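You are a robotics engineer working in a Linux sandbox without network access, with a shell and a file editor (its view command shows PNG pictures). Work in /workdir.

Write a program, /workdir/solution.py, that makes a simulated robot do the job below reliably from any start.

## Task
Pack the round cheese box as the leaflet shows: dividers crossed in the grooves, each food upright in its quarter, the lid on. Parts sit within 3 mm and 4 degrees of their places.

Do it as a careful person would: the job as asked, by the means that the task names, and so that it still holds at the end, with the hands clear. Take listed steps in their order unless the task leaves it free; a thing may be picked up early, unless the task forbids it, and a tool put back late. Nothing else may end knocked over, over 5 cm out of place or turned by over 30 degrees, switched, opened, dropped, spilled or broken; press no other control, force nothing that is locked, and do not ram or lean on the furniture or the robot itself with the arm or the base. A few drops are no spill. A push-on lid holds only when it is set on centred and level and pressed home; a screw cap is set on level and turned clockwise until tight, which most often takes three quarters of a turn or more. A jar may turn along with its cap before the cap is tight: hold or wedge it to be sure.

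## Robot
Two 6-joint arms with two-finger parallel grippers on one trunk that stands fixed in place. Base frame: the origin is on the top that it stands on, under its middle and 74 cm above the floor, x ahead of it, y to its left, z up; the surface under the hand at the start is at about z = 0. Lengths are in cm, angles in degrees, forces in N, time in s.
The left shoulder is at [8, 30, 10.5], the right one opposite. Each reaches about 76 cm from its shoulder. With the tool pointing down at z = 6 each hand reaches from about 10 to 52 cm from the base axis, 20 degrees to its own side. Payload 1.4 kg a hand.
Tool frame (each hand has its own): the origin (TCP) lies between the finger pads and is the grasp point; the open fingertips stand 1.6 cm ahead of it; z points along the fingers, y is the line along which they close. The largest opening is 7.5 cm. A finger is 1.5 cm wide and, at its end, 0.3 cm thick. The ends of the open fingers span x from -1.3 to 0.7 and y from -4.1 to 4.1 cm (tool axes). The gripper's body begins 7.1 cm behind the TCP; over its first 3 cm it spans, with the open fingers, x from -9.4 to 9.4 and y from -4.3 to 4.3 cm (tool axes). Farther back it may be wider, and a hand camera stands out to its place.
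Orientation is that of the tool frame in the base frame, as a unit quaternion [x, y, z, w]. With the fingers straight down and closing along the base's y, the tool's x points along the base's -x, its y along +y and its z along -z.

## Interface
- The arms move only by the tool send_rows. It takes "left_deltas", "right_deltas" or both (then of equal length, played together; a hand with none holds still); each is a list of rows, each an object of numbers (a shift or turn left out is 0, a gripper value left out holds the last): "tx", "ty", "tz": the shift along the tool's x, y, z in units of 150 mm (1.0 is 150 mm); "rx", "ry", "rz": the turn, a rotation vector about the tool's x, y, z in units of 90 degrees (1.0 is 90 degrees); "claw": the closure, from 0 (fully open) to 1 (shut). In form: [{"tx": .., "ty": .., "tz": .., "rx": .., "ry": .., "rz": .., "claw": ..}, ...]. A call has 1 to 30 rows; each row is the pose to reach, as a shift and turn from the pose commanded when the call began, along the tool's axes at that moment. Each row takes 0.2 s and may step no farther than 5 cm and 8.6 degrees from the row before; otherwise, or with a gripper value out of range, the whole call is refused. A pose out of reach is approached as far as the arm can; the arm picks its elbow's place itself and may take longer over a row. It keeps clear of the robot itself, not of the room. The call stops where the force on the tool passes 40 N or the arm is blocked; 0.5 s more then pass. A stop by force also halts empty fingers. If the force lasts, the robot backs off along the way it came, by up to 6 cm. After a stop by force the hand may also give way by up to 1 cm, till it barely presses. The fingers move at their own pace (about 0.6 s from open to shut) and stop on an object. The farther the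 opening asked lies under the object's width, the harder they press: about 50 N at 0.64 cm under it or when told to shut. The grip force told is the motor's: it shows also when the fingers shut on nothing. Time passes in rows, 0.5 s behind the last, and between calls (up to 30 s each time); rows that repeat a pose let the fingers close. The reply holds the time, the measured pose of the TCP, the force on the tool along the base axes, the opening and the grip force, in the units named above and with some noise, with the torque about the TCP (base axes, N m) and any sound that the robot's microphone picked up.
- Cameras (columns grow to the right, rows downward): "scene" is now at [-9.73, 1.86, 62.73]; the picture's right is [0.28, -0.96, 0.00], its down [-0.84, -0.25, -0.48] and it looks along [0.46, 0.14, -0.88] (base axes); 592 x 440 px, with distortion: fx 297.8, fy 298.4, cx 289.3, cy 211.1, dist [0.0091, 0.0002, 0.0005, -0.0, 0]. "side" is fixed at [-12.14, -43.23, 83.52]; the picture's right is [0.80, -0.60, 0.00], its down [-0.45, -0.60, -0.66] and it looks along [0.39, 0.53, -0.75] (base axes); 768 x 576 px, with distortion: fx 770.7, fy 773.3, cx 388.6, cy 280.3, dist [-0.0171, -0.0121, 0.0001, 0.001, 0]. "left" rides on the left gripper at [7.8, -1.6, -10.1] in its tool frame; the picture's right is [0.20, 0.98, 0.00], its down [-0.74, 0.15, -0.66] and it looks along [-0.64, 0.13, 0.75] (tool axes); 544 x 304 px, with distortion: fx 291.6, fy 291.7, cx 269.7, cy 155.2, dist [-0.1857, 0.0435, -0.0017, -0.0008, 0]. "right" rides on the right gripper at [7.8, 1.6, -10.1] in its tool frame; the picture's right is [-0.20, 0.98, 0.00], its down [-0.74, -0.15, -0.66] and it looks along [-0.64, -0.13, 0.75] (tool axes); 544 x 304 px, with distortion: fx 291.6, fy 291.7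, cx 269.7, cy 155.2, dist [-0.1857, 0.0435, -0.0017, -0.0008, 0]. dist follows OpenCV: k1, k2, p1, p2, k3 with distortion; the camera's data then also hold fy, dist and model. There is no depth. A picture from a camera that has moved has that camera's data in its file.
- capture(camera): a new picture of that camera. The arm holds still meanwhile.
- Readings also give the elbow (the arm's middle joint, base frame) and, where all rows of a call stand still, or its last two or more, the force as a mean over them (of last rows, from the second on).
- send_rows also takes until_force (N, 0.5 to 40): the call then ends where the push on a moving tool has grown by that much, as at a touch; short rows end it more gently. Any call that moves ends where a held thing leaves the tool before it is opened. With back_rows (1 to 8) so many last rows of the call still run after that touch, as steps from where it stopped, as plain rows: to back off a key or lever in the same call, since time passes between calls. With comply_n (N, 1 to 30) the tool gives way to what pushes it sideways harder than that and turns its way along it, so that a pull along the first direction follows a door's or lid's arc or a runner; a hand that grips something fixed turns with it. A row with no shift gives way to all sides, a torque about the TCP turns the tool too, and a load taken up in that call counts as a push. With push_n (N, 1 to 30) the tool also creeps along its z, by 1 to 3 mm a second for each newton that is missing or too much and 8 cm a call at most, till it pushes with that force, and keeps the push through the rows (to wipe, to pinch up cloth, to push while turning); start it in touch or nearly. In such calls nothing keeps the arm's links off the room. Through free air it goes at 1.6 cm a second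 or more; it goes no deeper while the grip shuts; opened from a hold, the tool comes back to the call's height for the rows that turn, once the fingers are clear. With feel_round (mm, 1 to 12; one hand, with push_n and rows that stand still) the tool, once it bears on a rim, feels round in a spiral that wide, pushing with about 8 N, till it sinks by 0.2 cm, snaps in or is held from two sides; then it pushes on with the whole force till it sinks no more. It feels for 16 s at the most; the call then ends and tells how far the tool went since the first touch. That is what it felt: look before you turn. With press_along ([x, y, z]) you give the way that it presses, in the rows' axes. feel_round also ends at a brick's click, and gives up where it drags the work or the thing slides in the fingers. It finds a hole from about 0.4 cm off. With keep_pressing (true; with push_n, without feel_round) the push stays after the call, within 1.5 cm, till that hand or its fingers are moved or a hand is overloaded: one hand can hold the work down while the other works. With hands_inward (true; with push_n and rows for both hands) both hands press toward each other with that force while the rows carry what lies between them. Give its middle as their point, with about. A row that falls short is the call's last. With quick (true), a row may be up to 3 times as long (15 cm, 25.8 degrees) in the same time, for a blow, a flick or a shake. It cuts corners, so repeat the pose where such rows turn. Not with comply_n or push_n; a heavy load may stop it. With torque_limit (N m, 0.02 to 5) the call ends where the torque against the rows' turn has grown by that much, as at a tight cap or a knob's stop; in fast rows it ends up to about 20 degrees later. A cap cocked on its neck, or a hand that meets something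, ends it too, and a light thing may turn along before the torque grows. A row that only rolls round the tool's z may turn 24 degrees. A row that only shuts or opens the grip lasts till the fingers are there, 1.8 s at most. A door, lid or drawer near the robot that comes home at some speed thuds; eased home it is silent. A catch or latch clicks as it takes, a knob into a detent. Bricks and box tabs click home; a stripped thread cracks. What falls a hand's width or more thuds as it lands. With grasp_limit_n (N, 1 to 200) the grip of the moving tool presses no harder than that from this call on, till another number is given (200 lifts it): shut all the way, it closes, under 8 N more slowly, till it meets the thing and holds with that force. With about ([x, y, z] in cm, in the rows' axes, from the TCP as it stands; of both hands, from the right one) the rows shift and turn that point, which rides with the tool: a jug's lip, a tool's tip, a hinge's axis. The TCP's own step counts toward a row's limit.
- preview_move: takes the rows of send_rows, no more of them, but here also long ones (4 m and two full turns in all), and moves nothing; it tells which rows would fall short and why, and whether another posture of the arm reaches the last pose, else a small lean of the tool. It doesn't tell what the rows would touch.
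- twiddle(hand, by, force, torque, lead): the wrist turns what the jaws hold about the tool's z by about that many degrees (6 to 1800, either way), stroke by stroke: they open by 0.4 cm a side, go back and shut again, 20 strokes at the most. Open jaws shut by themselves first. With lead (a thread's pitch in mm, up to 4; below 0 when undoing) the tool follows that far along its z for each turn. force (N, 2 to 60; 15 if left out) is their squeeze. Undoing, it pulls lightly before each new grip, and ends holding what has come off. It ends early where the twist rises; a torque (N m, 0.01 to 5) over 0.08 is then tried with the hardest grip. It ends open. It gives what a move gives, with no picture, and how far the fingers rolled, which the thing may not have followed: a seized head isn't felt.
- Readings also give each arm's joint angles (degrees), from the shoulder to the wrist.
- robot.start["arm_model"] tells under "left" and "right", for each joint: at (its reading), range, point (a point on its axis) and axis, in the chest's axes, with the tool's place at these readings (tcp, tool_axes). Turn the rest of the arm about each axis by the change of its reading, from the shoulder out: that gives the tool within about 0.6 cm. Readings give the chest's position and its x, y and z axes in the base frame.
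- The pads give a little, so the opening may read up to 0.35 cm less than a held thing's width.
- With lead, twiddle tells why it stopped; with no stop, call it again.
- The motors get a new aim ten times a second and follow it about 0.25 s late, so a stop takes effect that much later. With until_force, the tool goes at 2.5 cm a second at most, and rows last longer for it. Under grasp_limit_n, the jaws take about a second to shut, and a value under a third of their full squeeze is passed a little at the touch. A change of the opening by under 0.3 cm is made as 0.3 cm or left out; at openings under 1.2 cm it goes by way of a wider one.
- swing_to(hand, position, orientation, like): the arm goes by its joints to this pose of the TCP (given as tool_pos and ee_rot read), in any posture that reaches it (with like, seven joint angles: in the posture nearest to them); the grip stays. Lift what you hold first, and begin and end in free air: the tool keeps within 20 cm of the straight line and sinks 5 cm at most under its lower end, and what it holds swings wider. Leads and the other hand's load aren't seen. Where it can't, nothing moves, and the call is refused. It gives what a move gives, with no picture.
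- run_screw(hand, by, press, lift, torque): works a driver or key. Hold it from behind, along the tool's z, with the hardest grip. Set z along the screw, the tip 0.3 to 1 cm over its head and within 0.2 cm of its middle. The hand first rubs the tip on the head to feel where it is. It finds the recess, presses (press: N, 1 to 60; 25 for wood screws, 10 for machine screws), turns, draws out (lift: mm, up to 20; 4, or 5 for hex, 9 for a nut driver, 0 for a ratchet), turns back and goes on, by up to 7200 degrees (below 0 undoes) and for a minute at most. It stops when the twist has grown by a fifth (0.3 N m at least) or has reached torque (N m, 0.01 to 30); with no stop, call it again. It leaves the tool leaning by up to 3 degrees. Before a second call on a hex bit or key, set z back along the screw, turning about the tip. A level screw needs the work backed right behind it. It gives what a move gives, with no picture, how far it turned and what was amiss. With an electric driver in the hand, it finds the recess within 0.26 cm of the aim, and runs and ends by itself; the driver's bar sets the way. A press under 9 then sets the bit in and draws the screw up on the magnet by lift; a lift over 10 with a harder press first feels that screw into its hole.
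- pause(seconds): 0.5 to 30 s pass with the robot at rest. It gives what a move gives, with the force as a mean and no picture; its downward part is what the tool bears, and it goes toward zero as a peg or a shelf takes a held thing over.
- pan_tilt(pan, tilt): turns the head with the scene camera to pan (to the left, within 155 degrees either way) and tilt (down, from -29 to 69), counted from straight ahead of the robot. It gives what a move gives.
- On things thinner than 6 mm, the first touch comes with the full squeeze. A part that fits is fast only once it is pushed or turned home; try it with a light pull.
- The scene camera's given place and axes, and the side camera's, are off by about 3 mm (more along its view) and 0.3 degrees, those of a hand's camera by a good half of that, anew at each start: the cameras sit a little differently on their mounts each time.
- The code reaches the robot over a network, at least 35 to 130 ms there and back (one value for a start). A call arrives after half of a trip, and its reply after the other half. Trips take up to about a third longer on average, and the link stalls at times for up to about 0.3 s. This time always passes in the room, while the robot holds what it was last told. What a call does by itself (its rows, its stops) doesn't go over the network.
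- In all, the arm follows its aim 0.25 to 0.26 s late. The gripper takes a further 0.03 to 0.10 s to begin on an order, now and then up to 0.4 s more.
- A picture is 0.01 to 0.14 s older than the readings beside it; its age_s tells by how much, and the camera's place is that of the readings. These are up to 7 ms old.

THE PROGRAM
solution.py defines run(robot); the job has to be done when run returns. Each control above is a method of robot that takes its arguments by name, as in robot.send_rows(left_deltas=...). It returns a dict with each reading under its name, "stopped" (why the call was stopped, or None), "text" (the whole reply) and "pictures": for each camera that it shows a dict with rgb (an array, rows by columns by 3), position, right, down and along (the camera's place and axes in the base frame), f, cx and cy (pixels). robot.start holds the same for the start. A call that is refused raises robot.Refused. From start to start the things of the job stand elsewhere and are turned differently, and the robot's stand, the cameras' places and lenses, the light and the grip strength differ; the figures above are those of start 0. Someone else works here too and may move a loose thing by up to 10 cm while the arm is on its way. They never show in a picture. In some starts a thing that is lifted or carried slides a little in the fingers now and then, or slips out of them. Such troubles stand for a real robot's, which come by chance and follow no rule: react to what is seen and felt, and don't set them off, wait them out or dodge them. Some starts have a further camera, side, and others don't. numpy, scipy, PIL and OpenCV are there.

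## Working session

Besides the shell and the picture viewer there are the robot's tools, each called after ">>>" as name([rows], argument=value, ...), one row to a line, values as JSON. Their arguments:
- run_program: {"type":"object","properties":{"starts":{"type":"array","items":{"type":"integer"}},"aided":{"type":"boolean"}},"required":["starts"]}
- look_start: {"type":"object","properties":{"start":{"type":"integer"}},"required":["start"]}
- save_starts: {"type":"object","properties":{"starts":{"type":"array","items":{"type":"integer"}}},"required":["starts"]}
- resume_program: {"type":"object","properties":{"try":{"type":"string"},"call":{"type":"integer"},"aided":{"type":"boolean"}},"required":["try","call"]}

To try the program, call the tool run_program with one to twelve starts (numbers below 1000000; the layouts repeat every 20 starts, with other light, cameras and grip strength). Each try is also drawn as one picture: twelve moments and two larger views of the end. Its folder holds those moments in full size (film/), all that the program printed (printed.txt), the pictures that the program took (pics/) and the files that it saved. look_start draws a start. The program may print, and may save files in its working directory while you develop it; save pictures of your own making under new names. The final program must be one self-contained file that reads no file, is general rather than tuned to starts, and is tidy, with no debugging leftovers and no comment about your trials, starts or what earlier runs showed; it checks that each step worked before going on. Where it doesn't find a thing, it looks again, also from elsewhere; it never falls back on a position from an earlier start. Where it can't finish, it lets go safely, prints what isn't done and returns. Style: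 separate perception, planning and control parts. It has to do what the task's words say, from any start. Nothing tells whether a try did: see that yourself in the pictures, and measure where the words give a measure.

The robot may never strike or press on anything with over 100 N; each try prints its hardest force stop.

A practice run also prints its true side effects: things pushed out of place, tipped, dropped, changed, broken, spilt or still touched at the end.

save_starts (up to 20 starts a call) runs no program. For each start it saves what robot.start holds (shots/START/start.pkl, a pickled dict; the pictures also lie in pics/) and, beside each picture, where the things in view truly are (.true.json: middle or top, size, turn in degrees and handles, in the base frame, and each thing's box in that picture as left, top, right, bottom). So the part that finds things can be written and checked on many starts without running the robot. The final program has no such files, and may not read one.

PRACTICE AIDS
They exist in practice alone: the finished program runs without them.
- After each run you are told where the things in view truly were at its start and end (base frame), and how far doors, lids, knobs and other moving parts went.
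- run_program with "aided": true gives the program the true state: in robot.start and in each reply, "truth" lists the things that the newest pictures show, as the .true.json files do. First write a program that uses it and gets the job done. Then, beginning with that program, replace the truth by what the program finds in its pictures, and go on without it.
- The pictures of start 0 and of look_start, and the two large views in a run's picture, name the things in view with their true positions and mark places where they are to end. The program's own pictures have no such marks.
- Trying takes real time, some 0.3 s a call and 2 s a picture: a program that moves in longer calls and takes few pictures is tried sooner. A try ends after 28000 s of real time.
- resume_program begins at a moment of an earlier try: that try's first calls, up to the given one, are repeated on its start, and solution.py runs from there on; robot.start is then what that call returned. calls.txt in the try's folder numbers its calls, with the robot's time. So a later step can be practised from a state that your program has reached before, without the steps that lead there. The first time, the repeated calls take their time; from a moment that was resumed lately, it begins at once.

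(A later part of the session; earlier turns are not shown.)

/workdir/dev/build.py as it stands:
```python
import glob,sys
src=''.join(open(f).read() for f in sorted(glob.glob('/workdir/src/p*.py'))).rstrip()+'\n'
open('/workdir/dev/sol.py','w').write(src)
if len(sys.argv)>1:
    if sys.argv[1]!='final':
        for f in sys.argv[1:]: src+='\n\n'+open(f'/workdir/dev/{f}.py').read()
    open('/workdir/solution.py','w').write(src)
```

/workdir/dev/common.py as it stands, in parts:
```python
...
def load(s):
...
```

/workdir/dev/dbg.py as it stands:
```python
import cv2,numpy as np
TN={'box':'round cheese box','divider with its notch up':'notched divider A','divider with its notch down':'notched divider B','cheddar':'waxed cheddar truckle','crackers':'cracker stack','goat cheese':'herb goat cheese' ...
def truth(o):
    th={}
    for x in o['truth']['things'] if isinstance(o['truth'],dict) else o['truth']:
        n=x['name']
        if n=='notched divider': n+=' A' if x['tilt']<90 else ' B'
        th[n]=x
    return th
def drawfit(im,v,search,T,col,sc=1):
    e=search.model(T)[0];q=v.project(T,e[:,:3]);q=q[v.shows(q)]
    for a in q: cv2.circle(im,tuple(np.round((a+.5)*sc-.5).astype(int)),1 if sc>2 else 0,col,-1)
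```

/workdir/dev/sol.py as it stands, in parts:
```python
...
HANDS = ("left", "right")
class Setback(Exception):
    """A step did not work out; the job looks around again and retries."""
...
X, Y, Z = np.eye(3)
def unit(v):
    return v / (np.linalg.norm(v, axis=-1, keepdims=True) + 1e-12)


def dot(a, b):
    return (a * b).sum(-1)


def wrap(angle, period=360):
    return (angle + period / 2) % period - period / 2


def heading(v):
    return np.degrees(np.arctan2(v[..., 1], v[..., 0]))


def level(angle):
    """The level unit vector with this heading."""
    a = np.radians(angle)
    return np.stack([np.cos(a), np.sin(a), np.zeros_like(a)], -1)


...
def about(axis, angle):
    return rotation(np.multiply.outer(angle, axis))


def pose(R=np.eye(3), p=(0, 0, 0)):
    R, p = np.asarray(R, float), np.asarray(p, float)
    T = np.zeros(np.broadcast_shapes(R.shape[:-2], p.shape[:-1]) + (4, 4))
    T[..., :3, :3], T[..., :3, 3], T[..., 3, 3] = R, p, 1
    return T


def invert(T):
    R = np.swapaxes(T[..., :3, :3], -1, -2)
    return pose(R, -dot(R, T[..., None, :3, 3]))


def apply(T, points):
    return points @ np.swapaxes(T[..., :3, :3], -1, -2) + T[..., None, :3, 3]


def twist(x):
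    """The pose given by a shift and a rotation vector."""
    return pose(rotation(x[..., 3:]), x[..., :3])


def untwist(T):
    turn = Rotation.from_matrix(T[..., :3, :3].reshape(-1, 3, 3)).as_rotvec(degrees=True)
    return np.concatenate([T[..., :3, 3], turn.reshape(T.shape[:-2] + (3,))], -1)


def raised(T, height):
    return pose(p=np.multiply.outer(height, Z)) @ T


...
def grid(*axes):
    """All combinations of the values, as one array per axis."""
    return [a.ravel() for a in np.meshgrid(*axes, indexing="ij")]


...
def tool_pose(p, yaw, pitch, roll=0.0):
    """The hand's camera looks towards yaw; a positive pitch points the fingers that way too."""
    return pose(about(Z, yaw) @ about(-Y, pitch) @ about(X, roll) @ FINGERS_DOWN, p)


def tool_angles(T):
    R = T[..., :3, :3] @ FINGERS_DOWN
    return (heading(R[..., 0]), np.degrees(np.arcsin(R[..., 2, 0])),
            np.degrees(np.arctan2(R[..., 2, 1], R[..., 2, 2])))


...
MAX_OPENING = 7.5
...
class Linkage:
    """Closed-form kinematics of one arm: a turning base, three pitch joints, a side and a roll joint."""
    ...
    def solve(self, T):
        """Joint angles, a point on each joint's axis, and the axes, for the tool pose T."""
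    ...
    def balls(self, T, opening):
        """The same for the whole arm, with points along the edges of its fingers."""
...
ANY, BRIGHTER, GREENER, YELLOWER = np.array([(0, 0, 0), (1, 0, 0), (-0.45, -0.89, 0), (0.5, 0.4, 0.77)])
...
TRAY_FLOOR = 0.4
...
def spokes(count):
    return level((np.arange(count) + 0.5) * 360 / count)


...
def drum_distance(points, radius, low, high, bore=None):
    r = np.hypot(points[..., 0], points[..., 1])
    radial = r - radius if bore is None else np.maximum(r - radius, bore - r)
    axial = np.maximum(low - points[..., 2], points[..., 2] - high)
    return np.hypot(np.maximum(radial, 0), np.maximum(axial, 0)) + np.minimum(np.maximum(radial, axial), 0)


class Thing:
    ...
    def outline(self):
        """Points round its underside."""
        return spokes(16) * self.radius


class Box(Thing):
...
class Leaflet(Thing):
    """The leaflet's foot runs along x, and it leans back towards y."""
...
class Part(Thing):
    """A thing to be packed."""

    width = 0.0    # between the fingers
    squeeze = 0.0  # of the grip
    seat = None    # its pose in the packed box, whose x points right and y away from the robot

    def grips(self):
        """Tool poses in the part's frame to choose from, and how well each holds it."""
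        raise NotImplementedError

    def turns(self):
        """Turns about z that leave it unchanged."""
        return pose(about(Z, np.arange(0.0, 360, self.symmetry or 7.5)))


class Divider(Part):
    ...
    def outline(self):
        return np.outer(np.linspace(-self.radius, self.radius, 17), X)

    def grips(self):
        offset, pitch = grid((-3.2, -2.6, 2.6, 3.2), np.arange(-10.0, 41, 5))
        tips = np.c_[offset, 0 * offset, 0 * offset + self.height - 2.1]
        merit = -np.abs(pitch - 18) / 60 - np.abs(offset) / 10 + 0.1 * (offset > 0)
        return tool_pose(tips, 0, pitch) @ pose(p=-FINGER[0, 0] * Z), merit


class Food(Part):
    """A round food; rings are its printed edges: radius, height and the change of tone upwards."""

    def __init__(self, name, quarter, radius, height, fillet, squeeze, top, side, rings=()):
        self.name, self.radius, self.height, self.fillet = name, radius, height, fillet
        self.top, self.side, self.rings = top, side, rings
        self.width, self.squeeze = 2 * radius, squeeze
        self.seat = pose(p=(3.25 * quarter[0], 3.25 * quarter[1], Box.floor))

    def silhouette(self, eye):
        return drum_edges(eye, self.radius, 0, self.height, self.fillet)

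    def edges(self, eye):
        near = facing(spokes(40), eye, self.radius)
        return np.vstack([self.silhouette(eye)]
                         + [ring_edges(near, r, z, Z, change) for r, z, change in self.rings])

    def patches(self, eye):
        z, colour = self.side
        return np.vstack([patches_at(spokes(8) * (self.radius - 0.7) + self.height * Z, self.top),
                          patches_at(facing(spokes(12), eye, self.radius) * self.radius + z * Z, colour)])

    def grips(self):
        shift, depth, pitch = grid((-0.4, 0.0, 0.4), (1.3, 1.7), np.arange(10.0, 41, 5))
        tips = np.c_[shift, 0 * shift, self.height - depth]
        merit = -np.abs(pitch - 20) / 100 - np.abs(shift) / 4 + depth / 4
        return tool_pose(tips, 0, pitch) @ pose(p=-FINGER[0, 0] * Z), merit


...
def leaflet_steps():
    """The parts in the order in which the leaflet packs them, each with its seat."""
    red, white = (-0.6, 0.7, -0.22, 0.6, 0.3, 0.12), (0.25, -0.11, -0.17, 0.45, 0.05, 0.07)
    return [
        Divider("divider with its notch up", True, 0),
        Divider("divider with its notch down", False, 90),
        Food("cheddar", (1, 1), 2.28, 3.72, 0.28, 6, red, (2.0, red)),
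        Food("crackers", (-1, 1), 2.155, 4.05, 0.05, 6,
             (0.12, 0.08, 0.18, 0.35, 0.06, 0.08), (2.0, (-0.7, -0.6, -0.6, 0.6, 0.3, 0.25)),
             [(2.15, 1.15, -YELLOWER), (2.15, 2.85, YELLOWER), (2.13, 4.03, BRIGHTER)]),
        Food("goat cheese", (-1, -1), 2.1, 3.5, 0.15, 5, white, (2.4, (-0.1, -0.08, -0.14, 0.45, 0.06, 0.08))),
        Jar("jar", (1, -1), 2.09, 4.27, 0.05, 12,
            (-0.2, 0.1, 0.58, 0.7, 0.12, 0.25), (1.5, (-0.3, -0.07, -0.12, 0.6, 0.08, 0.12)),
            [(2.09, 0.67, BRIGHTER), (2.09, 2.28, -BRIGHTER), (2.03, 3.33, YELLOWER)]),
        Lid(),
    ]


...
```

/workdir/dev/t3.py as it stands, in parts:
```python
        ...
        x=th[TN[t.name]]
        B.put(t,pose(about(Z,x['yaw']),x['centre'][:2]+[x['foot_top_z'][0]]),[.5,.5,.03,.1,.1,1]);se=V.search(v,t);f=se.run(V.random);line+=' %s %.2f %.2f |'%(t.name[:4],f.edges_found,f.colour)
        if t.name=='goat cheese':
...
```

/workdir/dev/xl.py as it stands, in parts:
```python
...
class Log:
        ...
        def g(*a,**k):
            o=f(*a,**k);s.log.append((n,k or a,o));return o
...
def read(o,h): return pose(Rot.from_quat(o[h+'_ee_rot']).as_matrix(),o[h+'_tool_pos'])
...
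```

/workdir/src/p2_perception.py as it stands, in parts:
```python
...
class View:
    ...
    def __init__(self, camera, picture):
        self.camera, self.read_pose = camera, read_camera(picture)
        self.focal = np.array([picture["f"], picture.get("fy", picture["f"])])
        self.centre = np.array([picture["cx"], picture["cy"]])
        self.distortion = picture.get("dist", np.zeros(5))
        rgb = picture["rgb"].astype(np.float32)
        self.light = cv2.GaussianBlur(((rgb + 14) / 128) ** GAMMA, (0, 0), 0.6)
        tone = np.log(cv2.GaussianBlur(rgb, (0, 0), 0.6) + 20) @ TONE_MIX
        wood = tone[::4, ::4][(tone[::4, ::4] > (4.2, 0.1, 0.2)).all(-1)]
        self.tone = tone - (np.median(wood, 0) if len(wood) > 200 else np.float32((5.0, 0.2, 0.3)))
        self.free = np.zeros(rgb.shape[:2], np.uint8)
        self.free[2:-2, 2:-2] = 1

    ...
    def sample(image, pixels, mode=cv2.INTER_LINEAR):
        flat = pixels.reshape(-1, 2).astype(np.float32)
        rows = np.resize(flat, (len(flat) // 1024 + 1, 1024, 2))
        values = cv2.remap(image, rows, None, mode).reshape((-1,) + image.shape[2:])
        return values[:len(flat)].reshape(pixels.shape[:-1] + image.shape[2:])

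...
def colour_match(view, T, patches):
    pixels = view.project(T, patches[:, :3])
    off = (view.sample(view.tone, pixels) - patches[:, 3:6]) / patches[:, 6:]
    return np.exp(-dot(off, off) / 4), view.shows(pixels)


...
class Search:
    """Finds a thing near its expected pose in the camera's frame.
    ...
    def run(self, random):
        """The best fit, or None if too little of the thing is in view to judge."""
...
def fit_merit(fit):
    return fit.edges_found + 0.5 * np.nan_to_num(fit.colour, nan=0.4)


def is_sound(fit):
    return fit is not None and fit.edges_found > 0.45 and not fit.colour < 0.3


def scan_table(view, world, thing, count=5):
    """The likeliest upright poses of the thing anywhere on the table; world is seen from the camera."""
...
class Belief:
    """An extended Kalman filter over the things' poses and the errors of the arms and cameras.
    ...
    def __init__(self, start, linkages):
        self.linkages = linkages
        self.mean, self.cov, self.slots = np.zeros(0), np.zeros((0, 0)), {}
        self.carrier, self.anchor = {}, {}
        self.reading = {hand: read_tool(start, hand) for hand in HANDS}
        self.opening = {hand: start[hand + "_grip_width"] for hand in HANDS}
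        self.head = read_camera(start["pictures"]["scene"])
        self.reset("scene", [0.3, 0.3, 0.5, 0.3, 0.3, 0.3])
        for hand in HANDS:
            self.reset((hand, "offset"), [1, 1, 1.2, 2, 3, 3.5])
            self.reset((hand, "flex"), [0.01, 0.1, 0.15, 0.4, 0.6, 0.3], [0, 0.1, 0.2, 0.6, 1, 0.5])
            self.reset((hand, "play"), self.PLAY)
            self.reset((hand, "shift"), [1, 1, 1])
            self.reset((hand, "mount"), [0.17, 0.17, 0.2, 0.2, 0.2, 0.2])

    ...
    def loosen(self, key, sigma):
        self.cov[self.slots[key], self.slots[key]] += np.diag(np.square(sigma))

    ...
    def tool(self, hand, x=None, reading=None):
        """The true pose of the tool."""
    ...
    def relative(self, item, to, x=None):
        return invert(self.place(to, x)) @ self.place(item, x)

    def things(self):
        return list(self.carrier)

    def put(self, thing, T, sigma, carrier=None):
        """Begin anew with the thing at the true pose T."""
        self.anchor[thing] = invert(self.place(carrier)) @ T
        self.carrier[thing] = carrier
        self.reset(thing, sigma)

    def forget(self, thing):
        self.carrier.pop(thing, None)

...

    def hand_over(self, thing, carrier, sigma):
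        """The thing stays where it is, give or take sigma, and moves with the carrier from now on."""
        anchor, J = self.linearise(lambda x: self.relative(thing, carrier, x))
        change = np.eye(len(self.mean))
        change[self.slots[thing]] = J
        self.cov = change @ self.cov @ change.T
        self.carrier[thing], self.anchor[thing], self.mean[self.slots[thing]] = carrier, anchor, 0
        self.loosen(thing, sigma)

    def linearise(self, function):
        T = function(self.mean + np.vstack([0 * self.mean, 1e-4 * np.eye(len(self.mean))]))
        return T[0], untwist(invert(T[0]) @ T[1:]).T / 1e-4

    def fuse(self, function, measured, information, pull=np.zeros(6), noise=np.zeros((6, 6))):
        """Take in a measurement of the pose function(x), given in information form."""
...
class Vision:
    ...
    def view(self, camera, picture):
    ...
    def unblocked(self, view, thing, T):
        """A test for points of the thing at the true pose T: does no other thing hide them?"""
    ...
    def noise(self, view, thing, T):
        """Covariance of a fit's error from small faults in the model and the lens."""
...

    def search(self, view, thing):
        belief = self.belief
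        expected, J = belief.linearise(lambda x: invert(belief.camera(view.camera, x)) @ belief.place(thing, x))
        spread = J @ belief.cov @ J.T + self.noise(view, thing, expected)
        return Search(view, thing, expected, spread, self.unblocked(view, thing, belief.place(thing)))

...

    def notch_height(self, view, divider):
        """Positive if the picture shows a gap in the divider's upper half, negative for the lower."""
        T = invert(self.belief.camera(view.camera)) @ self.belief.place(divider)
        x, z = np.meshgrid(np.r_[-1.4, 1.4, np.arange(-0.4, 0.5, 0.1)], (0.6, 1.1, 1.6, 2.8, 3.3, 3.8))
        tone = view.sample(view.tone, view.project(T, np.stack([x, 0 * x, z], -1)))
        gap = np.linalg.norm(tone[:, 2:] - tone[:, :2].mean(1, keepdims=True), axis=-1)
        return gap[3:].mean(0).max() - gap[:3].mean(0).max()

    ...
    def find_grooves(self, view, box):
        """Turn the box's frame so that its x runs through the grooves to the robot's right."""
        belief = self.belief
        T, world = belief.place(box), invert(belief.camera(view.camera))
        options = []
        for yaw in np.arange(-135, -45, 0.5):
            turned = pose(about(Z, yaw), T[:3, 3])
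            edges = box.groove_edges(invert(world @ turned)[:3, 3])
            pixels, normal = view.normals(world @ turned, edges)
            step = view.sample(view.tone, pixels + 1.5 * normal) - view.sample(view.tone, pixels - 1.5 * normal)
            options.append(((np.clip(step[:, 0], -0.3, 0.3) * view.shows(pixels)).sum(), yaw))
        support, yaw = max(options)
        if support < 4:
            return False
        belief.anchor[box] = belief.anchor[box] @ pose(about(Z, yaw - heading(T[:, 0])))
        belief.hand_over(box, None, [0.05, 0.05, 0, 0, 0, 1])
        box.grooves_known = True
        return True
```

View /workdir/dev/m0.png

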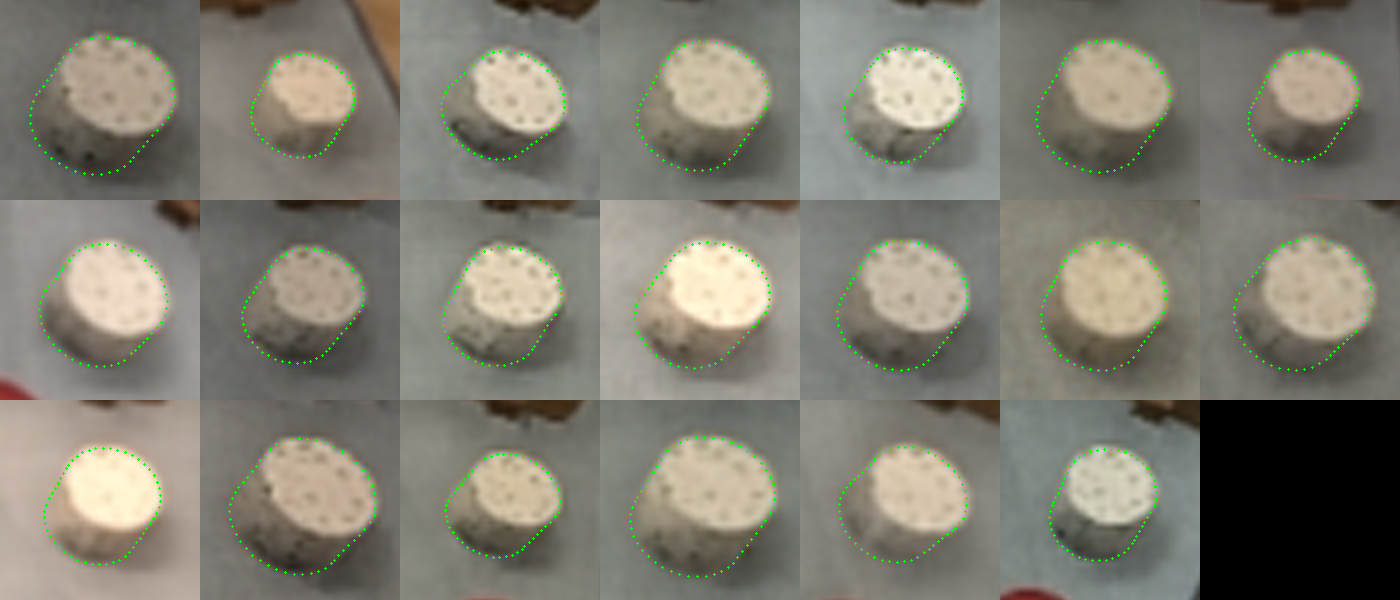

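```bash
cd /workdir/dev; python - <<'E'
p='/workdir/src/p2_perception.py';s=open(p).read()
def rep(a,b):
    global s
    assert s.count(a)==1,(a,s.count(a));s=s.replace(a,b)
rep('''        self.free = np.zeros(rgb''','''        self.burnt = cv2.blur((rgb[..., [1, 0, 1]] > 246).astype(np.float32), (3, 3))
        self.free = np.zeros(rgb''')
rep('''    return np.exp(-dot(off, off) / 4)''','''    off = np.where((off < 0) & (view.sample(view.burnt, pixels) > 0.3), 0, off)
    return np.exp(-dot(off, off) / 4)''')
rep('''    def hand_over(self, thing, carrier, sigma):
        """The thing stays where it is, give or take sigma, and moves with the carrier from now on."""
        anchor, J = self.linearise(lambda x: self.relative(thing, carrier, x))
''','''    def hand_over(self, thing, carrier, sigma=np.zeros(6), turn=np.eye(4)):
        """The thing moves with the carrier from now on; its frame is turned and then trusted to sigma."""
        anchor, J = self.linearise(lambda x: self.relative(thing, carrier, x) @ turn)
''')
a=s.index('    def search(self, view, thing):');b=s.index('    def notch_height')
s=s[:a]+'''    def search(self, view, thing, doubt=np.zeros(6)):
        belief = self.belief
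        expected, J = belief.linearise(lambda x: invert(belief.camera(view.camera, x)) @ belief.place(thing, x))
        spread = J @ belief.cov @ J.T + self.noise(view, thing, expected) + np.diag(np.square(doubt))
        return Search(view, thing, expected, spread, self.unblocked(view, thing, belief.place(thing)))

    def observe(self, view, thing, doubt=np.zeros(6)):
        """Update the belief from the picture. True: seen; False: not there; None: out of view.

        doubt is how far the thing may have shifted unnoticed; it counts only if the picture says so.
        """
        belief, search = self.belief, self.search(view, thing, doubt)
        fit = search.run(self.random)
        if fit is None:
            return None
        off = untwist(invert(search.expected) @ fit.pose)

        def surprise(spread):
            return off @ np.linalg.solve(np.eye(6) + fit.information @ spread, fit.information @ off)

        if not is_sound(fit) or surprise(search.spread) > 40:
            return False
        if surprise(search.spread - np.diag(np.square(doubt))) > surprise(search.spread) + 10:
            belief.loosen(thing, doubt)
        belief.fuse(lambda x: invert(belief.camera(view.camera, x)) @ belief.place(thing, x),
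                    fit.pose, fit.information, fit.pull, self.noise(view, thing, fit.pose))
        return True

    def stand(self, thing, T):
        """Believe that the thing stands upright about at T, on a tray or on the table."""
        spot = float(T[0, 3]), float(T[1, 3])
        if not isinstance(thing, Part):
            z, z_sigma = 0, 0.02
        elif any(cv2.pointPolygonTest(tray, spot, True) > 1 for tray in self.trays):
            z, z_sigma = TRAY_FLOOR, 0.03
        else:
            z, z_sigma = TRAY_FLOOR / 2, TRAY_FLOOR / 2
        self.belief.put(thing, pose(about(Z, heading(T[:, 0])), (*spot, z)),
                        [0.6, 0.6, z_sigma, 0.1, 0.1, 3 if thing.symmetry else 0.01])

    def discover(self, view, thing):
        """Look for a thing all over the table, where no known thing stands; True if it was found."""
        belief = self.belief
        belief.forget(thing)
        taken = [(other, invert(belief.place(other))) for other in belief.things()]
        options = []
        for T in scan_table(view, invert(belief.camera(view.camera)), thing):
            middle = T[None, :3, 3] + 0.5 * thing.height * Z
            if all(other.distance(apply(frame, middle))[0] > 1.2 for other, frame in taken):
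                self.stand(thing, T)
                fit = self.search(view, thing).run(self.random)
                if is_sound(fit):
                    options.append((fit_merit(fit), belief.camera(view.camera) @ fit.pose))
        if options:
            self.stand(thing, max(options, key=lambda option: option[0])[1])
            if self.observe(view, thing):
                return True
        belief.forget(thing)
        return False

'''+s[b:]
rep('''        belief.anchor[box] = belief.anchor[box] @ pose(about(Z, yaw - heading(T[:, 0])))
        belief.hand_over(box, None, [0.05, 0.05, 0, 0, 0, 1])
''','''        belief.hand_over(box, None, [0.05, 0.05, 0, 0, 0, 1], pose(about(Z, yaw - heading(T[:, 0]))))
''')
open(p,'w').write(s)
p='/workdir/src/p1_models.py';s=open(p).read()
rep('''        Food("goat cheese", (-1, -1), 2.1, 3.5, 0.15, 5, white, (2.4, (-0.1, -0.08, -0.14, 0.45, 0.06, 0.08))),''','''        Food("goat cheese", (-1, -1), 2.1, 3.5, 0.15, 5,
             white, (2.4, (-0.1, -0.08, -0.14, 0.45, 0.06, 0.08)), [(2.06, 3.46, BRIGHTER)]),''')
rep('''    width = 0.0    # between the fingers
    squeeze = 0.0  # of the grip
    seat = None    # its pose in the packed box, whose x points right and y away from the robot
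''','''    width = 0.0     # between the fingers
    squeeze = 0.0   # of the grip
    approach = 2.0  # by how much the fingers are wider than it when they come for it
    release = 1.2   # the same when they let go
    seat = None     # its pose in the packed box, whose x points right and y away from the robot
''')
rep('''    """A round food; rings are its printed edges: radius, height and the change of tone upwards."""
''','''    """A round food; rings are its printed edges: radius, height and the change of tone upwards."""

    approach, release = 1.6, 0.45
''')
open(p,'w').write(s)
E
cd ../src
cat > p3_planning.py <<'E'
# ======================================================================================
# Planning
# ======================================================================================

CARRY_HEIGHT = Box.height + 1.4  # of the lowest point of a hand or of what it carries
JOINT_MARGIN = 7                 # covers the errors of the joint readings

Grasp = namedtuple("Grasp", "hand grip pick_turn place_turn score")


def mast_distance(points):
    """The head's mast stands at the origin and leans back."""
    return np.minimum(drum_distance(points, 7.0, 0, 11),
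                      drum_distance(points + np.multiply.outer(points[..., 2], 0.1 * X), 4.0, 0, 70))


def blend(count):
    """Fractions of a move, easing in and out; the largest step is about 1.5 / count."""
    s = np.arange(1, count + 1) / count
    return s * s * (3 - 2 * s)


def straight(start, end, step):
    """Poses along a straight line, no more than step apart."""
    move = untwist(invert(start) @ end)
    count = int(1.5 * max(np.linalg.norm(move[:3]) / step, np.linalg.norm(move[3:]) / 4)) + 1
    return start @ twist(np.outer(blend(count), move))


class Planner:
    """Chooses poses and routes for the hands, from the belief."""

    def __init__(self, belief):
        self.belief, self.linkages = belief, belief.linkages

    @staticmethod
    def other(hand):
        return HANDS[hand == HANDS[0]]

    def rest_pose(self, hand):
        """Out of the other arm's way and of the head's view, without swinging out to the right."""
        yaw, reach, height, pitch = (88, 33, 15, 20) if hand == "left" else (0, 24, 30, 50)
        return tool_pose(self.linkages[hand].base + reach * level(yaw) + height * Z, yaw, pitch)

    def distance(self, points, ignore=()):
        """From the points to the nearest thing that no hand holds."""
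        belief = self.belief
        nearest = np.minimum(points[..., 2], mast_distance(points))
        for thing in belief.things():
            if thing not in ignore and belief.carrier[thing] not in HANDS:
                nearest = np.minimum(nearest, thing.distance(apply(invert(belief.place(thing)), points)))
        return nearest

    def arm_gap(self, hand, T, other_pose):
        centres, radii = self.linkages[hand].balls(T, MAX_OPENING)
        others, other_radii = self.linkages[self.other(hand)].balls(other_pose, MAX_OPENING)
        mine, theirs = [np.r_[0:len(r):9, np.flatnonzero(r)] for r in (radii, other_radii)]
        gaps = np.linalg.norm(centres[..., mine, None, :] - others[theirs], axis=-1)
        return (gaps - radii[mine, None] - other_radii[theirs]).min((-1, -2))

    def clearance(self, hand, T, opening, ignore=()):
        """The least gap between the arm and the things; its bulky parts count with a margin."""
        centres, radii = self.linkages[hand].balls(T, opening)
        moving = np.arange(len(radii)) != np.argmax(radii)
        return (self.distance(centres[..., moving, :], ignore) - radii[moving]).min(-1)

    def rate(self, hand, T, lift, opening, part, enough):
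        """How good the tool poses T are for gripping or releasing a part; -inf if they won't do."""
        linkage = self.linkages[hand]
        slack = np.minimum(linkage.slack(T), linkage.slack(raised(T, lift)))
        score, able = np.full(slack.shape, -np.inf), slack > JOINT_MARGIN
        if able.any():
            T = T[able]
            gap = self.clearance(hand, T, opening, [part])
            apart = self.arm_gap(hand, T, self.rest_pose(self.other(hand)))
            angles = linkage.solve(T)[0]
            rating = (2 * np.minimum(gap / enough, 1) + np.minimum(slack[able], 18) / 25
                      - np.abs(angles[:, 5]) / 300 - np.abs(angles[:, 4]) / 100)
            score[able] = np.where((gap > -0.1) & (apart > 2.5), rating, -np.inf)
        return score

    def grasp(self, part, goal, hands=HANDS):
        """The best way to take the part from where it is to the goal with one grip, or None."""
        (grips, merits), turns, options = part.grips(), part.turns(), []
        here = self.belief.place(part)
        packed = self.belief.carrier[part] is not None
        for hand in hands:
            pick = self.rate(hand, here @ turns @ grips[:, None], CARRY_HEIGHT - here[2, 3],
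                             part.width + (part.release + 0.2 if packed else part.approach), part, 0.8)
            place = self.rate(hand, goal @ turns @ grips[:, None], CARRY_HEIGHT - goal[2, 3],
                              part.width + part.release, part, 0.5)
            scores = merits + pick.max(1) + place.max(1)
            k = scores.argmax()
            if np.isfinite(scores[k]):
                options.append(Grasp(hand, grips[k], turns[pick[k].argmax()], turns[place[k].argmax()], scores[k]))
        return max(options, default=None, key=lambda grasp: grasp.score)

    def viewpoint(self, hand, target, distance, yaw=None, pitch=25, keep_off=()):
        """A tool pose whose camera sees the target beside the fingers, as near to the wish as may be.

        keep_off are poses of the other hand that have to stay clear. None if there is no such pose.
        """
        linkage = self.linkages[hand]
        bearing = heading(target - linkage.base)
        yaw = bearing if yaw is None else yaw
        yaws, pitches, distances = grid(yaw + np.arange(-100.0, 101, 10), pitch + np.arange(-15.0, 21, 5),
                                        distance * np.array([0.9, 1, 1.12, 1.25, 1.4]))
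        T = tool_pose((0, 0, 0), yaws, pitches)
        camera = T @ linkage.mount
        T[:, :3, 3] = target - camera[:, :3, 3] - distances[:, None] * (camera[:, :3, :3] @ unit(Z - 0.24 * Y))
        cost = np.abs(yaws - yaw) / 40 + np.abs(pitches - pitch) / 20 + 4 * np.abs(distances / distance - 1)
        able = (linkage.slack(T) > JOINT_MARGIN + 2) & (T[:, 2, 3] > CARRY_HEIGHT + 1.6)
        T, cost = T[able], cost[able]
        able = self.clearance(hand, T, MAX_OPENING) > 1.5
        for other_pose in keep_off or [self.belief.tool(self.other(hand))]:
            able &= self.arm_gap(hand, T, other_pose) > 3
        return T[able][cost[able].argmin()] if able.any() else None

    def route(self, hand, end, step):
        """Poses from the hand's place to the end, sweeping round the arm's base, over or past the things."""
        belief, linkage = self.belief, self.linkages[hand]

        def polar(T):
            out, (yaw, pitch, roll) = T[:3, 3] - linkage.base, tool_angles(T)
            return np.array([heading(out), np.hypot(*out[:2]), out[2], wrap(yaw - heading(out)), pitch, roll])

        def poses(c):
            p = linkage.base + level(c[:, 0]) * c[:, 1:2] + np.outer(c[:, 2], Z)
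            return tool_pose(p, c[:, 0] + c[:, 3], c[:, 4], c[:, 5])

        a, b = polar(belief.tool(hand)), polar(end)
        held = [apply(belief.relative(part, hand), part.outline())
                for part in belief.things() if belief.carrier[part] == hand]
        best = None
        for out, up, lean in ((0, 0, 0), (0, 4, 0), (-7, 0, 0), (7, 0, 0), (-7, 5, 0), (7, 5, 0), (0, 9, 15),
                              (-14, 5, 10), (12, 9, 15)):
            def path(s, detour=np.array([0, out, up, 0, 0 if held else lean, 0])):
                return poses(a + np.outer(s, b - a) + np.outer(np.sin(np.pi * s), detour))

            T = path(np.linspace(0, 1, 31))
            margins = [self.clearance(hand, T, belief.opening[hand]) - 1.2,
                       self.arm_gap(hand, T, belief.tool(self.other(hand))) - 2.5,
                       (linkage.slack(T) - JOINT_MARGIN) / 4]
            margins += [self.distance(apply(T, outline)).min(-1) - 1 for outline in held]
            short = sum(min(0, m.min() - min(0, m[0], m[-1])) for m in margins)
            if best is None or short > best[0] + 0.1:
                best = short, path, T
            if short > -0.1:
                break
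        short, path, T = best
        if short < -1.2:
            raise Setback(f"there is no clear route for the {hand} hand")
        moves = untwist(invert(T[:-1]) @ T[1:])
        pace = max(np.linalg.norm(moves[:, :3], axis=1).max() / step, np.linalg.norm(moves[:, 3:], axis=1).max() / 7)
        return path(blend(int(1.5 * 30 * pace) + 2))

    def handover_spot(self, part, goal, is_bare):
        """A place on the table where one hand can set the part down for the other to take it on."""
        here = self.belief.place(part)
        x, y = grid(np.arange(12.0, 42, 1.5), np.arange(-24.0, 46, 1.5))
        spots = np.c_[x, y, 0 * x]
        ring = spots[:, None] + 1.5 * Z + np.vstack([spokes(12) * (part.radius + 2), spokes(6) * part.radius / 2])
        free = (self.distance(ring, [part]).min(1) > 1.4) & is_bare(ring * (1, 1, 0)).all(1)
        reach = np.max([np.linalg.norm(spots - self.linkages[hand].base, axis=1) for hand in HANDS], 0)
        for spot in spots[free][np.argsort(reach[free])][:6]:
            between = pose(here[:3, :3], spot)
            first = self.grasp(part, between)
            if first and self.grasp(part, goal, start=between):
                return between, first
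        return None, None


E
python - <<'E'
p='/workdir/src/p3_planning.py';s=open(p).read()
s=s.replace('''    def grasp(self, part, goal, hands=HANDS):
        """The best way to take the part from where it is to the goal with one grip, or None."""''','''    def grasp(self, part, goal, start=None):
        """The best way to take the part from the start or its place to the goal with one grip, or None."""''')
s=s.replace("        here = self.belief.place(part)\n        packed","        here = self.belief.place(part) if start is None else start\n        packed").replace("for hand in hands:","for hand in HANDS:")
open(p,'w').write(s)
E
cd ../dev; python build.py; cat > t5.py <<'E'
from sol import *
import sol,common,time,sys
from dbg import *
np.set_printoptions(precision=1,suppress=True,linewidth=200)
for s in range(20):
    st,th=common.load(s)
    B=Belief(st,{h:Linkage(st,h) for h in HANDS});P=Planner(B)
    box=Box();parts=leaflet_steps();leaf=Leaflet()
    for t in [box,leaf]+parts:
        x=th[TN[t.name]];T=pose(about(Z,x['yaw']),x['centre'][:2]+[x['foot_top_z'][0]])
        if t is leaf: T=T@pose(p=-9.3*Y)
        B.put(t,T,[.1]*6)
    line='';t0=time.time()
    for p in parts:
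        goal=B.place(box)@p.seat;g=P.grasp(p,goal)
        if g is None: line+=' | %s NONE'%p.name[:4]
        else:
            pk=B.place(p)@g.pick_turn@g.grip;pl=goal@g.place_turn@g.grip;tip=apply(g.grip,Z[None]*1.6)[0]
            line+=' | %s %d>%d p%d o%.1f d%.1f c%.2f s%.1f'%(g.hand[0].upper(),tool_angles(pk)[0],tool_angles(pl)[0],round(tool_angles(pl)[1]),tip[0],p.height-tip[2],P.clearance(g.hand,pl,p.width+p.release,[p]),g.score)
        B.put(p,goal,[.1]*6,box)
    print(s,line)
print(time.time()-t0,[(P.linkages[h].slack(P.rest_pose(h)),P.linkages[h].solve(P.rest_pose(h))[0]) for h in HANDS])
E
python t5.py
```

```text
0  | L -89>-62 p25 o-2.6 d2.1 c2.05 s4.5 | R 90>27 p20 o-2.6 d2.1 c0.92 s4.4 | L -74>-16 p20 o0.4 d1.7 c0.03 s3.7 | L -67>-107 p25 o-0.4 d1.3 c0.55 s4.9 | L -67>-16 p25 o-0.4 d1.3 c0.40 s5.0 | R 45>73 p25 o-0.4 d1.7 c0.55 s5.6 | L 28>-31 p20 o0.0 d1.7 c1.66 s5.4
1  | L -74>-83 p30 o-2.6 d2.1 c2.00 s4.4 | R 106>6 p25 o2.6 d2.1 c0.64 s3.9 | R 15>36 p20 o-0.4 d1.3 c0.01 s3.6 | L -66>-128 p20 o-0.4 d1.3 c0.42 s4.4 | R 15>89 p30 o-0.4 d1.3 c0.17 s4.0 | R 38>52 p25 o-0.4 d1.7 c0.55 s5.7 | L 15>-37 p20 o0.0 d1.7 c1.80 s5.4
2  | R 90>93 p20 o-3.2 d2.1 c2.09 s4.5 | L -89>2 p35 o-2.6 d2.1 c1.61 s4.1 | L -74>-41 p20 o0.4 d1.7 c0.03 s3.5 | L -74>48 p10 o0.4 d1.3 c0.49 s5.1 | L -66>-41 p25 o-0.4 d1.3 c0.40 s4.8 | R 45>48 p25 o-0.4 d1.7 c0.55 s5.6 | L 26>-34 p20 o0.0 d1.7 c1.72 s5.4
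3  | R 89>86 p20 o-2.6 d2.1 c2.09 s4.5 | R 89>-4 p25 o2.6 d2.1 c0.64 s4.0 | R 21>123 p25 o-0.4 d1.3 c0.23 s3.6 | L -68>41 p15 o0.4 d1.3 c0.40 s4.7 | R 14>78 p30 o-0.4 d1.3 c0.17 s4.1 | R 36>40 p25 o-0.4 d1.7 c0.55 s5.5 | L 9>-41 p20 o0.0 d1.7 c1.72 s5.4
4  | R 87>83 p20 o-3.2 d2.1 c2.09 s4.6 | L -92>-7 p30 o-3.2 d2.1 c1.96 s4.2 | L -78>-51 p20 o0.4 d1.3 c0.06 s3.8 | L -70>38 p10 o0.4 d1.3 c0.49 s5.2 | L -63>-51 p25 o-0.4 d1.3 c0.40 s5.0 | R 49>38 p25 o-0.4 d1.7 c0.55 s5.5 | L 30>-29 p20 o0.0 d1.7 c1.64 s5.4
5  | R 95>80 p25 o2.6 d2.1 c2.05 s4.5 | R 95>-10 p30 o3.2 d2.1 c0.89 s3.6 | R 27>117 p25 o-0.4 d1.3 c0.23 s3.7 | L -70>35 p15 o0.4 d1.3 c0.40 s4.8 | R 19>72 p30 o-0.4 d1.3 c0.17 s4.1 | R 34>35 p25 o-0.4 d1.7 c0.55 s5.5 | L 9>-40 p20 o0.0 d1.7 c1.66 s5.4
6  | R 90>90 p20 o-2.6 d2.1 c2.09 s4.5 | R 90>0 p25 o2.6 d2.1 c0.64 s4.1 | R 22>29 p20 o-0.4 d1.3 c0.01 s3.5 | L -67>45 p15 o0.4 d1.3 c0.40 s4.7 | R 15>82 p30 o-0.4 d1.3 c0.17 s4.0 | R 37>45 p25 o-0.4 d1.7 c0.55 s5.6 | L 5>-37 p20 o0.0 d1.7 c1.72 s5.4
7  | L -92>79 p15 o2.6 d2.1 c2.14 s4.6 | L -92>-11 p20 o2.6 d2.1 c0.88 s4.8 | L -69>-55 p15 o0.4 d1.3 c0.24 s4.3 | L -54>33 p10 o0.4 d1.3 c0.49 s5.4 | L -54>-56 p25 o-0.4 d1.3 c0.40 s4.6 | L -39>33 p20 o-0.4 d1.3 c0.55 s5.4 | L 48>3 p20 o0.0 d1.7 c1.64 s5.4
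8  | R 88>99 p20 o-2.6 d2.1 c2.09 s4.4 | R 88>8 p25 o2.6 d2.1 c0.64 s4.3 | R 27>38 p20 o-0.4 d1.3 c0.01 s3.6 | L -69>-126 p25 o-0.4 d1.3 c0.55 s4.6 | R 13>91 p30 o-0.4 d1.3 c0.17 s4.0 | R 35>53 p25 o-0.4 d1.7 c0.55 s5.7 | L 12>-35 p20 o0.0 d1.7 c1.80 s5.4
9  | R 81>81 p20 o-2.6 d2.1 c2.09 s4.6 | R 81>-9 p35 o-2.6 d2.1 c1.61 s3.4 | R 28>118 p25 o-0.4 d1.3 c0.23 s3.7 | L -69>35 p15 o0.4 d1.3 c0.40 s4.8 | R 13>73 p30 o-0.4 d1.3 c0.17 s4.1 | R 35>35 p25 o-0.4 d1.7 c0.55 s5.5 | L 8>-39 p20 o0.0 d1.7 c1.66 s5.4
10  | R 83>111 p20 o-2.6 d2.1 c2.09 s4.2 | R 83>21 p25 o2.6 d2.1 c0.64 s4.5 | R 30>51 p20 o-0.4 d1.3 c0.01 s3.7 | L -66>-113 p25 o-0.4 d1.3 c0.55 s4.9 | R 15>104 p25 o-0.4 d1.3 c0.14 s3.9 | R 38>66 p25 o-0.4 d1.7 c0.55 s5.6 | L 12>-38 p20 o0.0 d1.7 c1.66 s5.4
11  | R 92>86 p25 o-2.6 d2.1 c2.05 s4.4 | L -88>-4 p30 o-2.6 d2.1 c1.38 s4.4 | L -72>-48 p20 o0.4 d1.7 c0.03 s3.7 | L -72>40 p10 o0.4 d1.3 c0.49 s5.2 | L -65>-49 p25 o-0.4 d1.3 c0.40 s5.0 | R 46>40 p25 o-0.4 d1.7 c0.55 s5.5 | L 25>-34 p20 o0.0 d1.7 c1.66 s5.4
12  | L -88>-85 p15 o2.6 d2.1 c2.14 s4.5 | L -88>4 p15 o2.6 d2.1 c1.13 s5.0 | L -73>-40 p15 o0.4 d1.3 c0.24 s4.4 | L -65>49 p10 o0.4 d1.3 c0.49 s5.3 | L -58>-40 p25 o-0.4 d1.3 c0.40 s4.6 | L -50>49 p20 o-0.4 d1.3 c0.55 s4.9 | L 58>-2 p20 o0.0 d1.7 c1.65 s5.4
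13  | L -105>-84 p20 o2.6 d2.1 c2.09 s4.6 | L -105>5 p25 o2.6 d2.1 c0.64 s4.4 | L -90>-39 p15 o0.4 d1.3 c0.24 s4.5 | L -75>50 p10 o0.4 d1.3 c0.49 s5.1 | L -67>-39 p25 o-0.4 d1.3 c0.40 s5.1 | R 59>50 p25 o-0.4 d1.7 c0.55 s5.5 | L 40>-31 p20 o0.0 d1.7 c1.72 s5.4
14  | R 90>83 p20 o-2.6 d2.1 c2.09 s4.6 | L -89>-7 p35 o-2.6 d2.1 c1.61 s4.2 | L -74>-51 p20 o0.4 d1.3 c0.06 s3.8 | L -67>38 p10 o0.4 d1.3 c0.49 s5.2 | L -59>-51 p25 o-0.4 d1.3 c0.40 s5.0 | R 45>38 p25 o-0.4 d1.7 c0.55 s5.5 | L 25>-37 p20 o0.0 d1.7 c1.66 s5.4
15  | R 90>80 p20 o-2.6 d2.1 c2.09 s4.6 | R 90>-10 p35 o-2.6 d2.1 c1.61 s3.3 | R 29>19 p20 o-0.4 d1.3 c0.01 s3.4 | L -67>35 p15 o0.4 d1.3 c0.40 s4.9 | R 22>72 p30 o-0.4 d1.3 c0.17 s4.1 | R 37>35 p25 o-0.4 d1.7 c0.55 s5.5 | L 9>-32 p20 o0.0 d1.7 c1.64 s5.4
16  | R 90>95 p20 o-2.6 d2.1 c2.09 s4.5 | R 90>4 p25 o2.6 d2.1 c0.64 s4.1 | R 29>34 p20 o-0.4 d1.3 c0.01 s3.6 | L -67>49 p10 o0.4 d1.3 c0.49 s4.7 | L -59>-40 p35 o0.4 d1.3 c0.23 s4.3 | R 37>49 p25 o-0.4 d1.7 c0.55 s5.6 | L 7>-40 p20 o0.0 d1.7 c1.80 s5.4
17  | R 86>92 p20 o-2.6 d2.1 c2.09 s4.5 | R 86>1 p30 o3.2 d2.1 c0.89 s4.0 | R 25>31 p20 o-0.4 d1.3 c0.01 s3.5 | L -64>46 p15 o0.4 d1.3 c0.40 s4.7 | R 18>84 p30 o-0.4 d1.3 c0.17 s4.0 | R 33>46 p25 o-0.4 d1.7 c0.55 s5.6 | L 8>-35 p20 o0.0 d1.7 c1.72 s5.4
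18  | L -89>-101 p20 o2.6 d2.1 c2.09 s4.6 | L -89>-11 p20 o-2.6 d2.1 c0.92 s4.7 | L -74>-55 p15 o0.4 d1.3 c0.24 s4.4 | L -66>33 p10 o0.4 d1.3 c0.49 s5.3 | L -59>-56 p25 o-0.4 d1.3 c0.40 s4.8 | R 53>33 p30 o0.0 d1.3 c0.57 s5.3 | L 39>-26 p20 o0.0 d1.7 c1.64 s5.4
19  | L -91>84 p15 o2.6 d2.1 c2.14 s4.4 | L -91>-5 p20 o2.6 d2.1 c0.88 s4.9 | L -61>-50 p15 o0.4 d1.3 c0.24 s4.3 | L -53>39 p10 o0.4 d1.3 c0.49 s5.4 | L -53>-50 p25 o-0.4 d1.3 c0.40 s4.6 | L -38>39 p25 o-0.4 d1.7 c0.55 s5.2 | L 52>-5 p20 o0.0 d1.7 c1.68 s5.4
4.102128982543945 [(np.float64(26.6490045211917), array([88. ,  3.9, 81. , 75.1,  0. , -0. ])), (np.float64(23.617606606127893), array([  0. , -30.5,  82.4,  78.1,  -0. ,   0. ]))]
```

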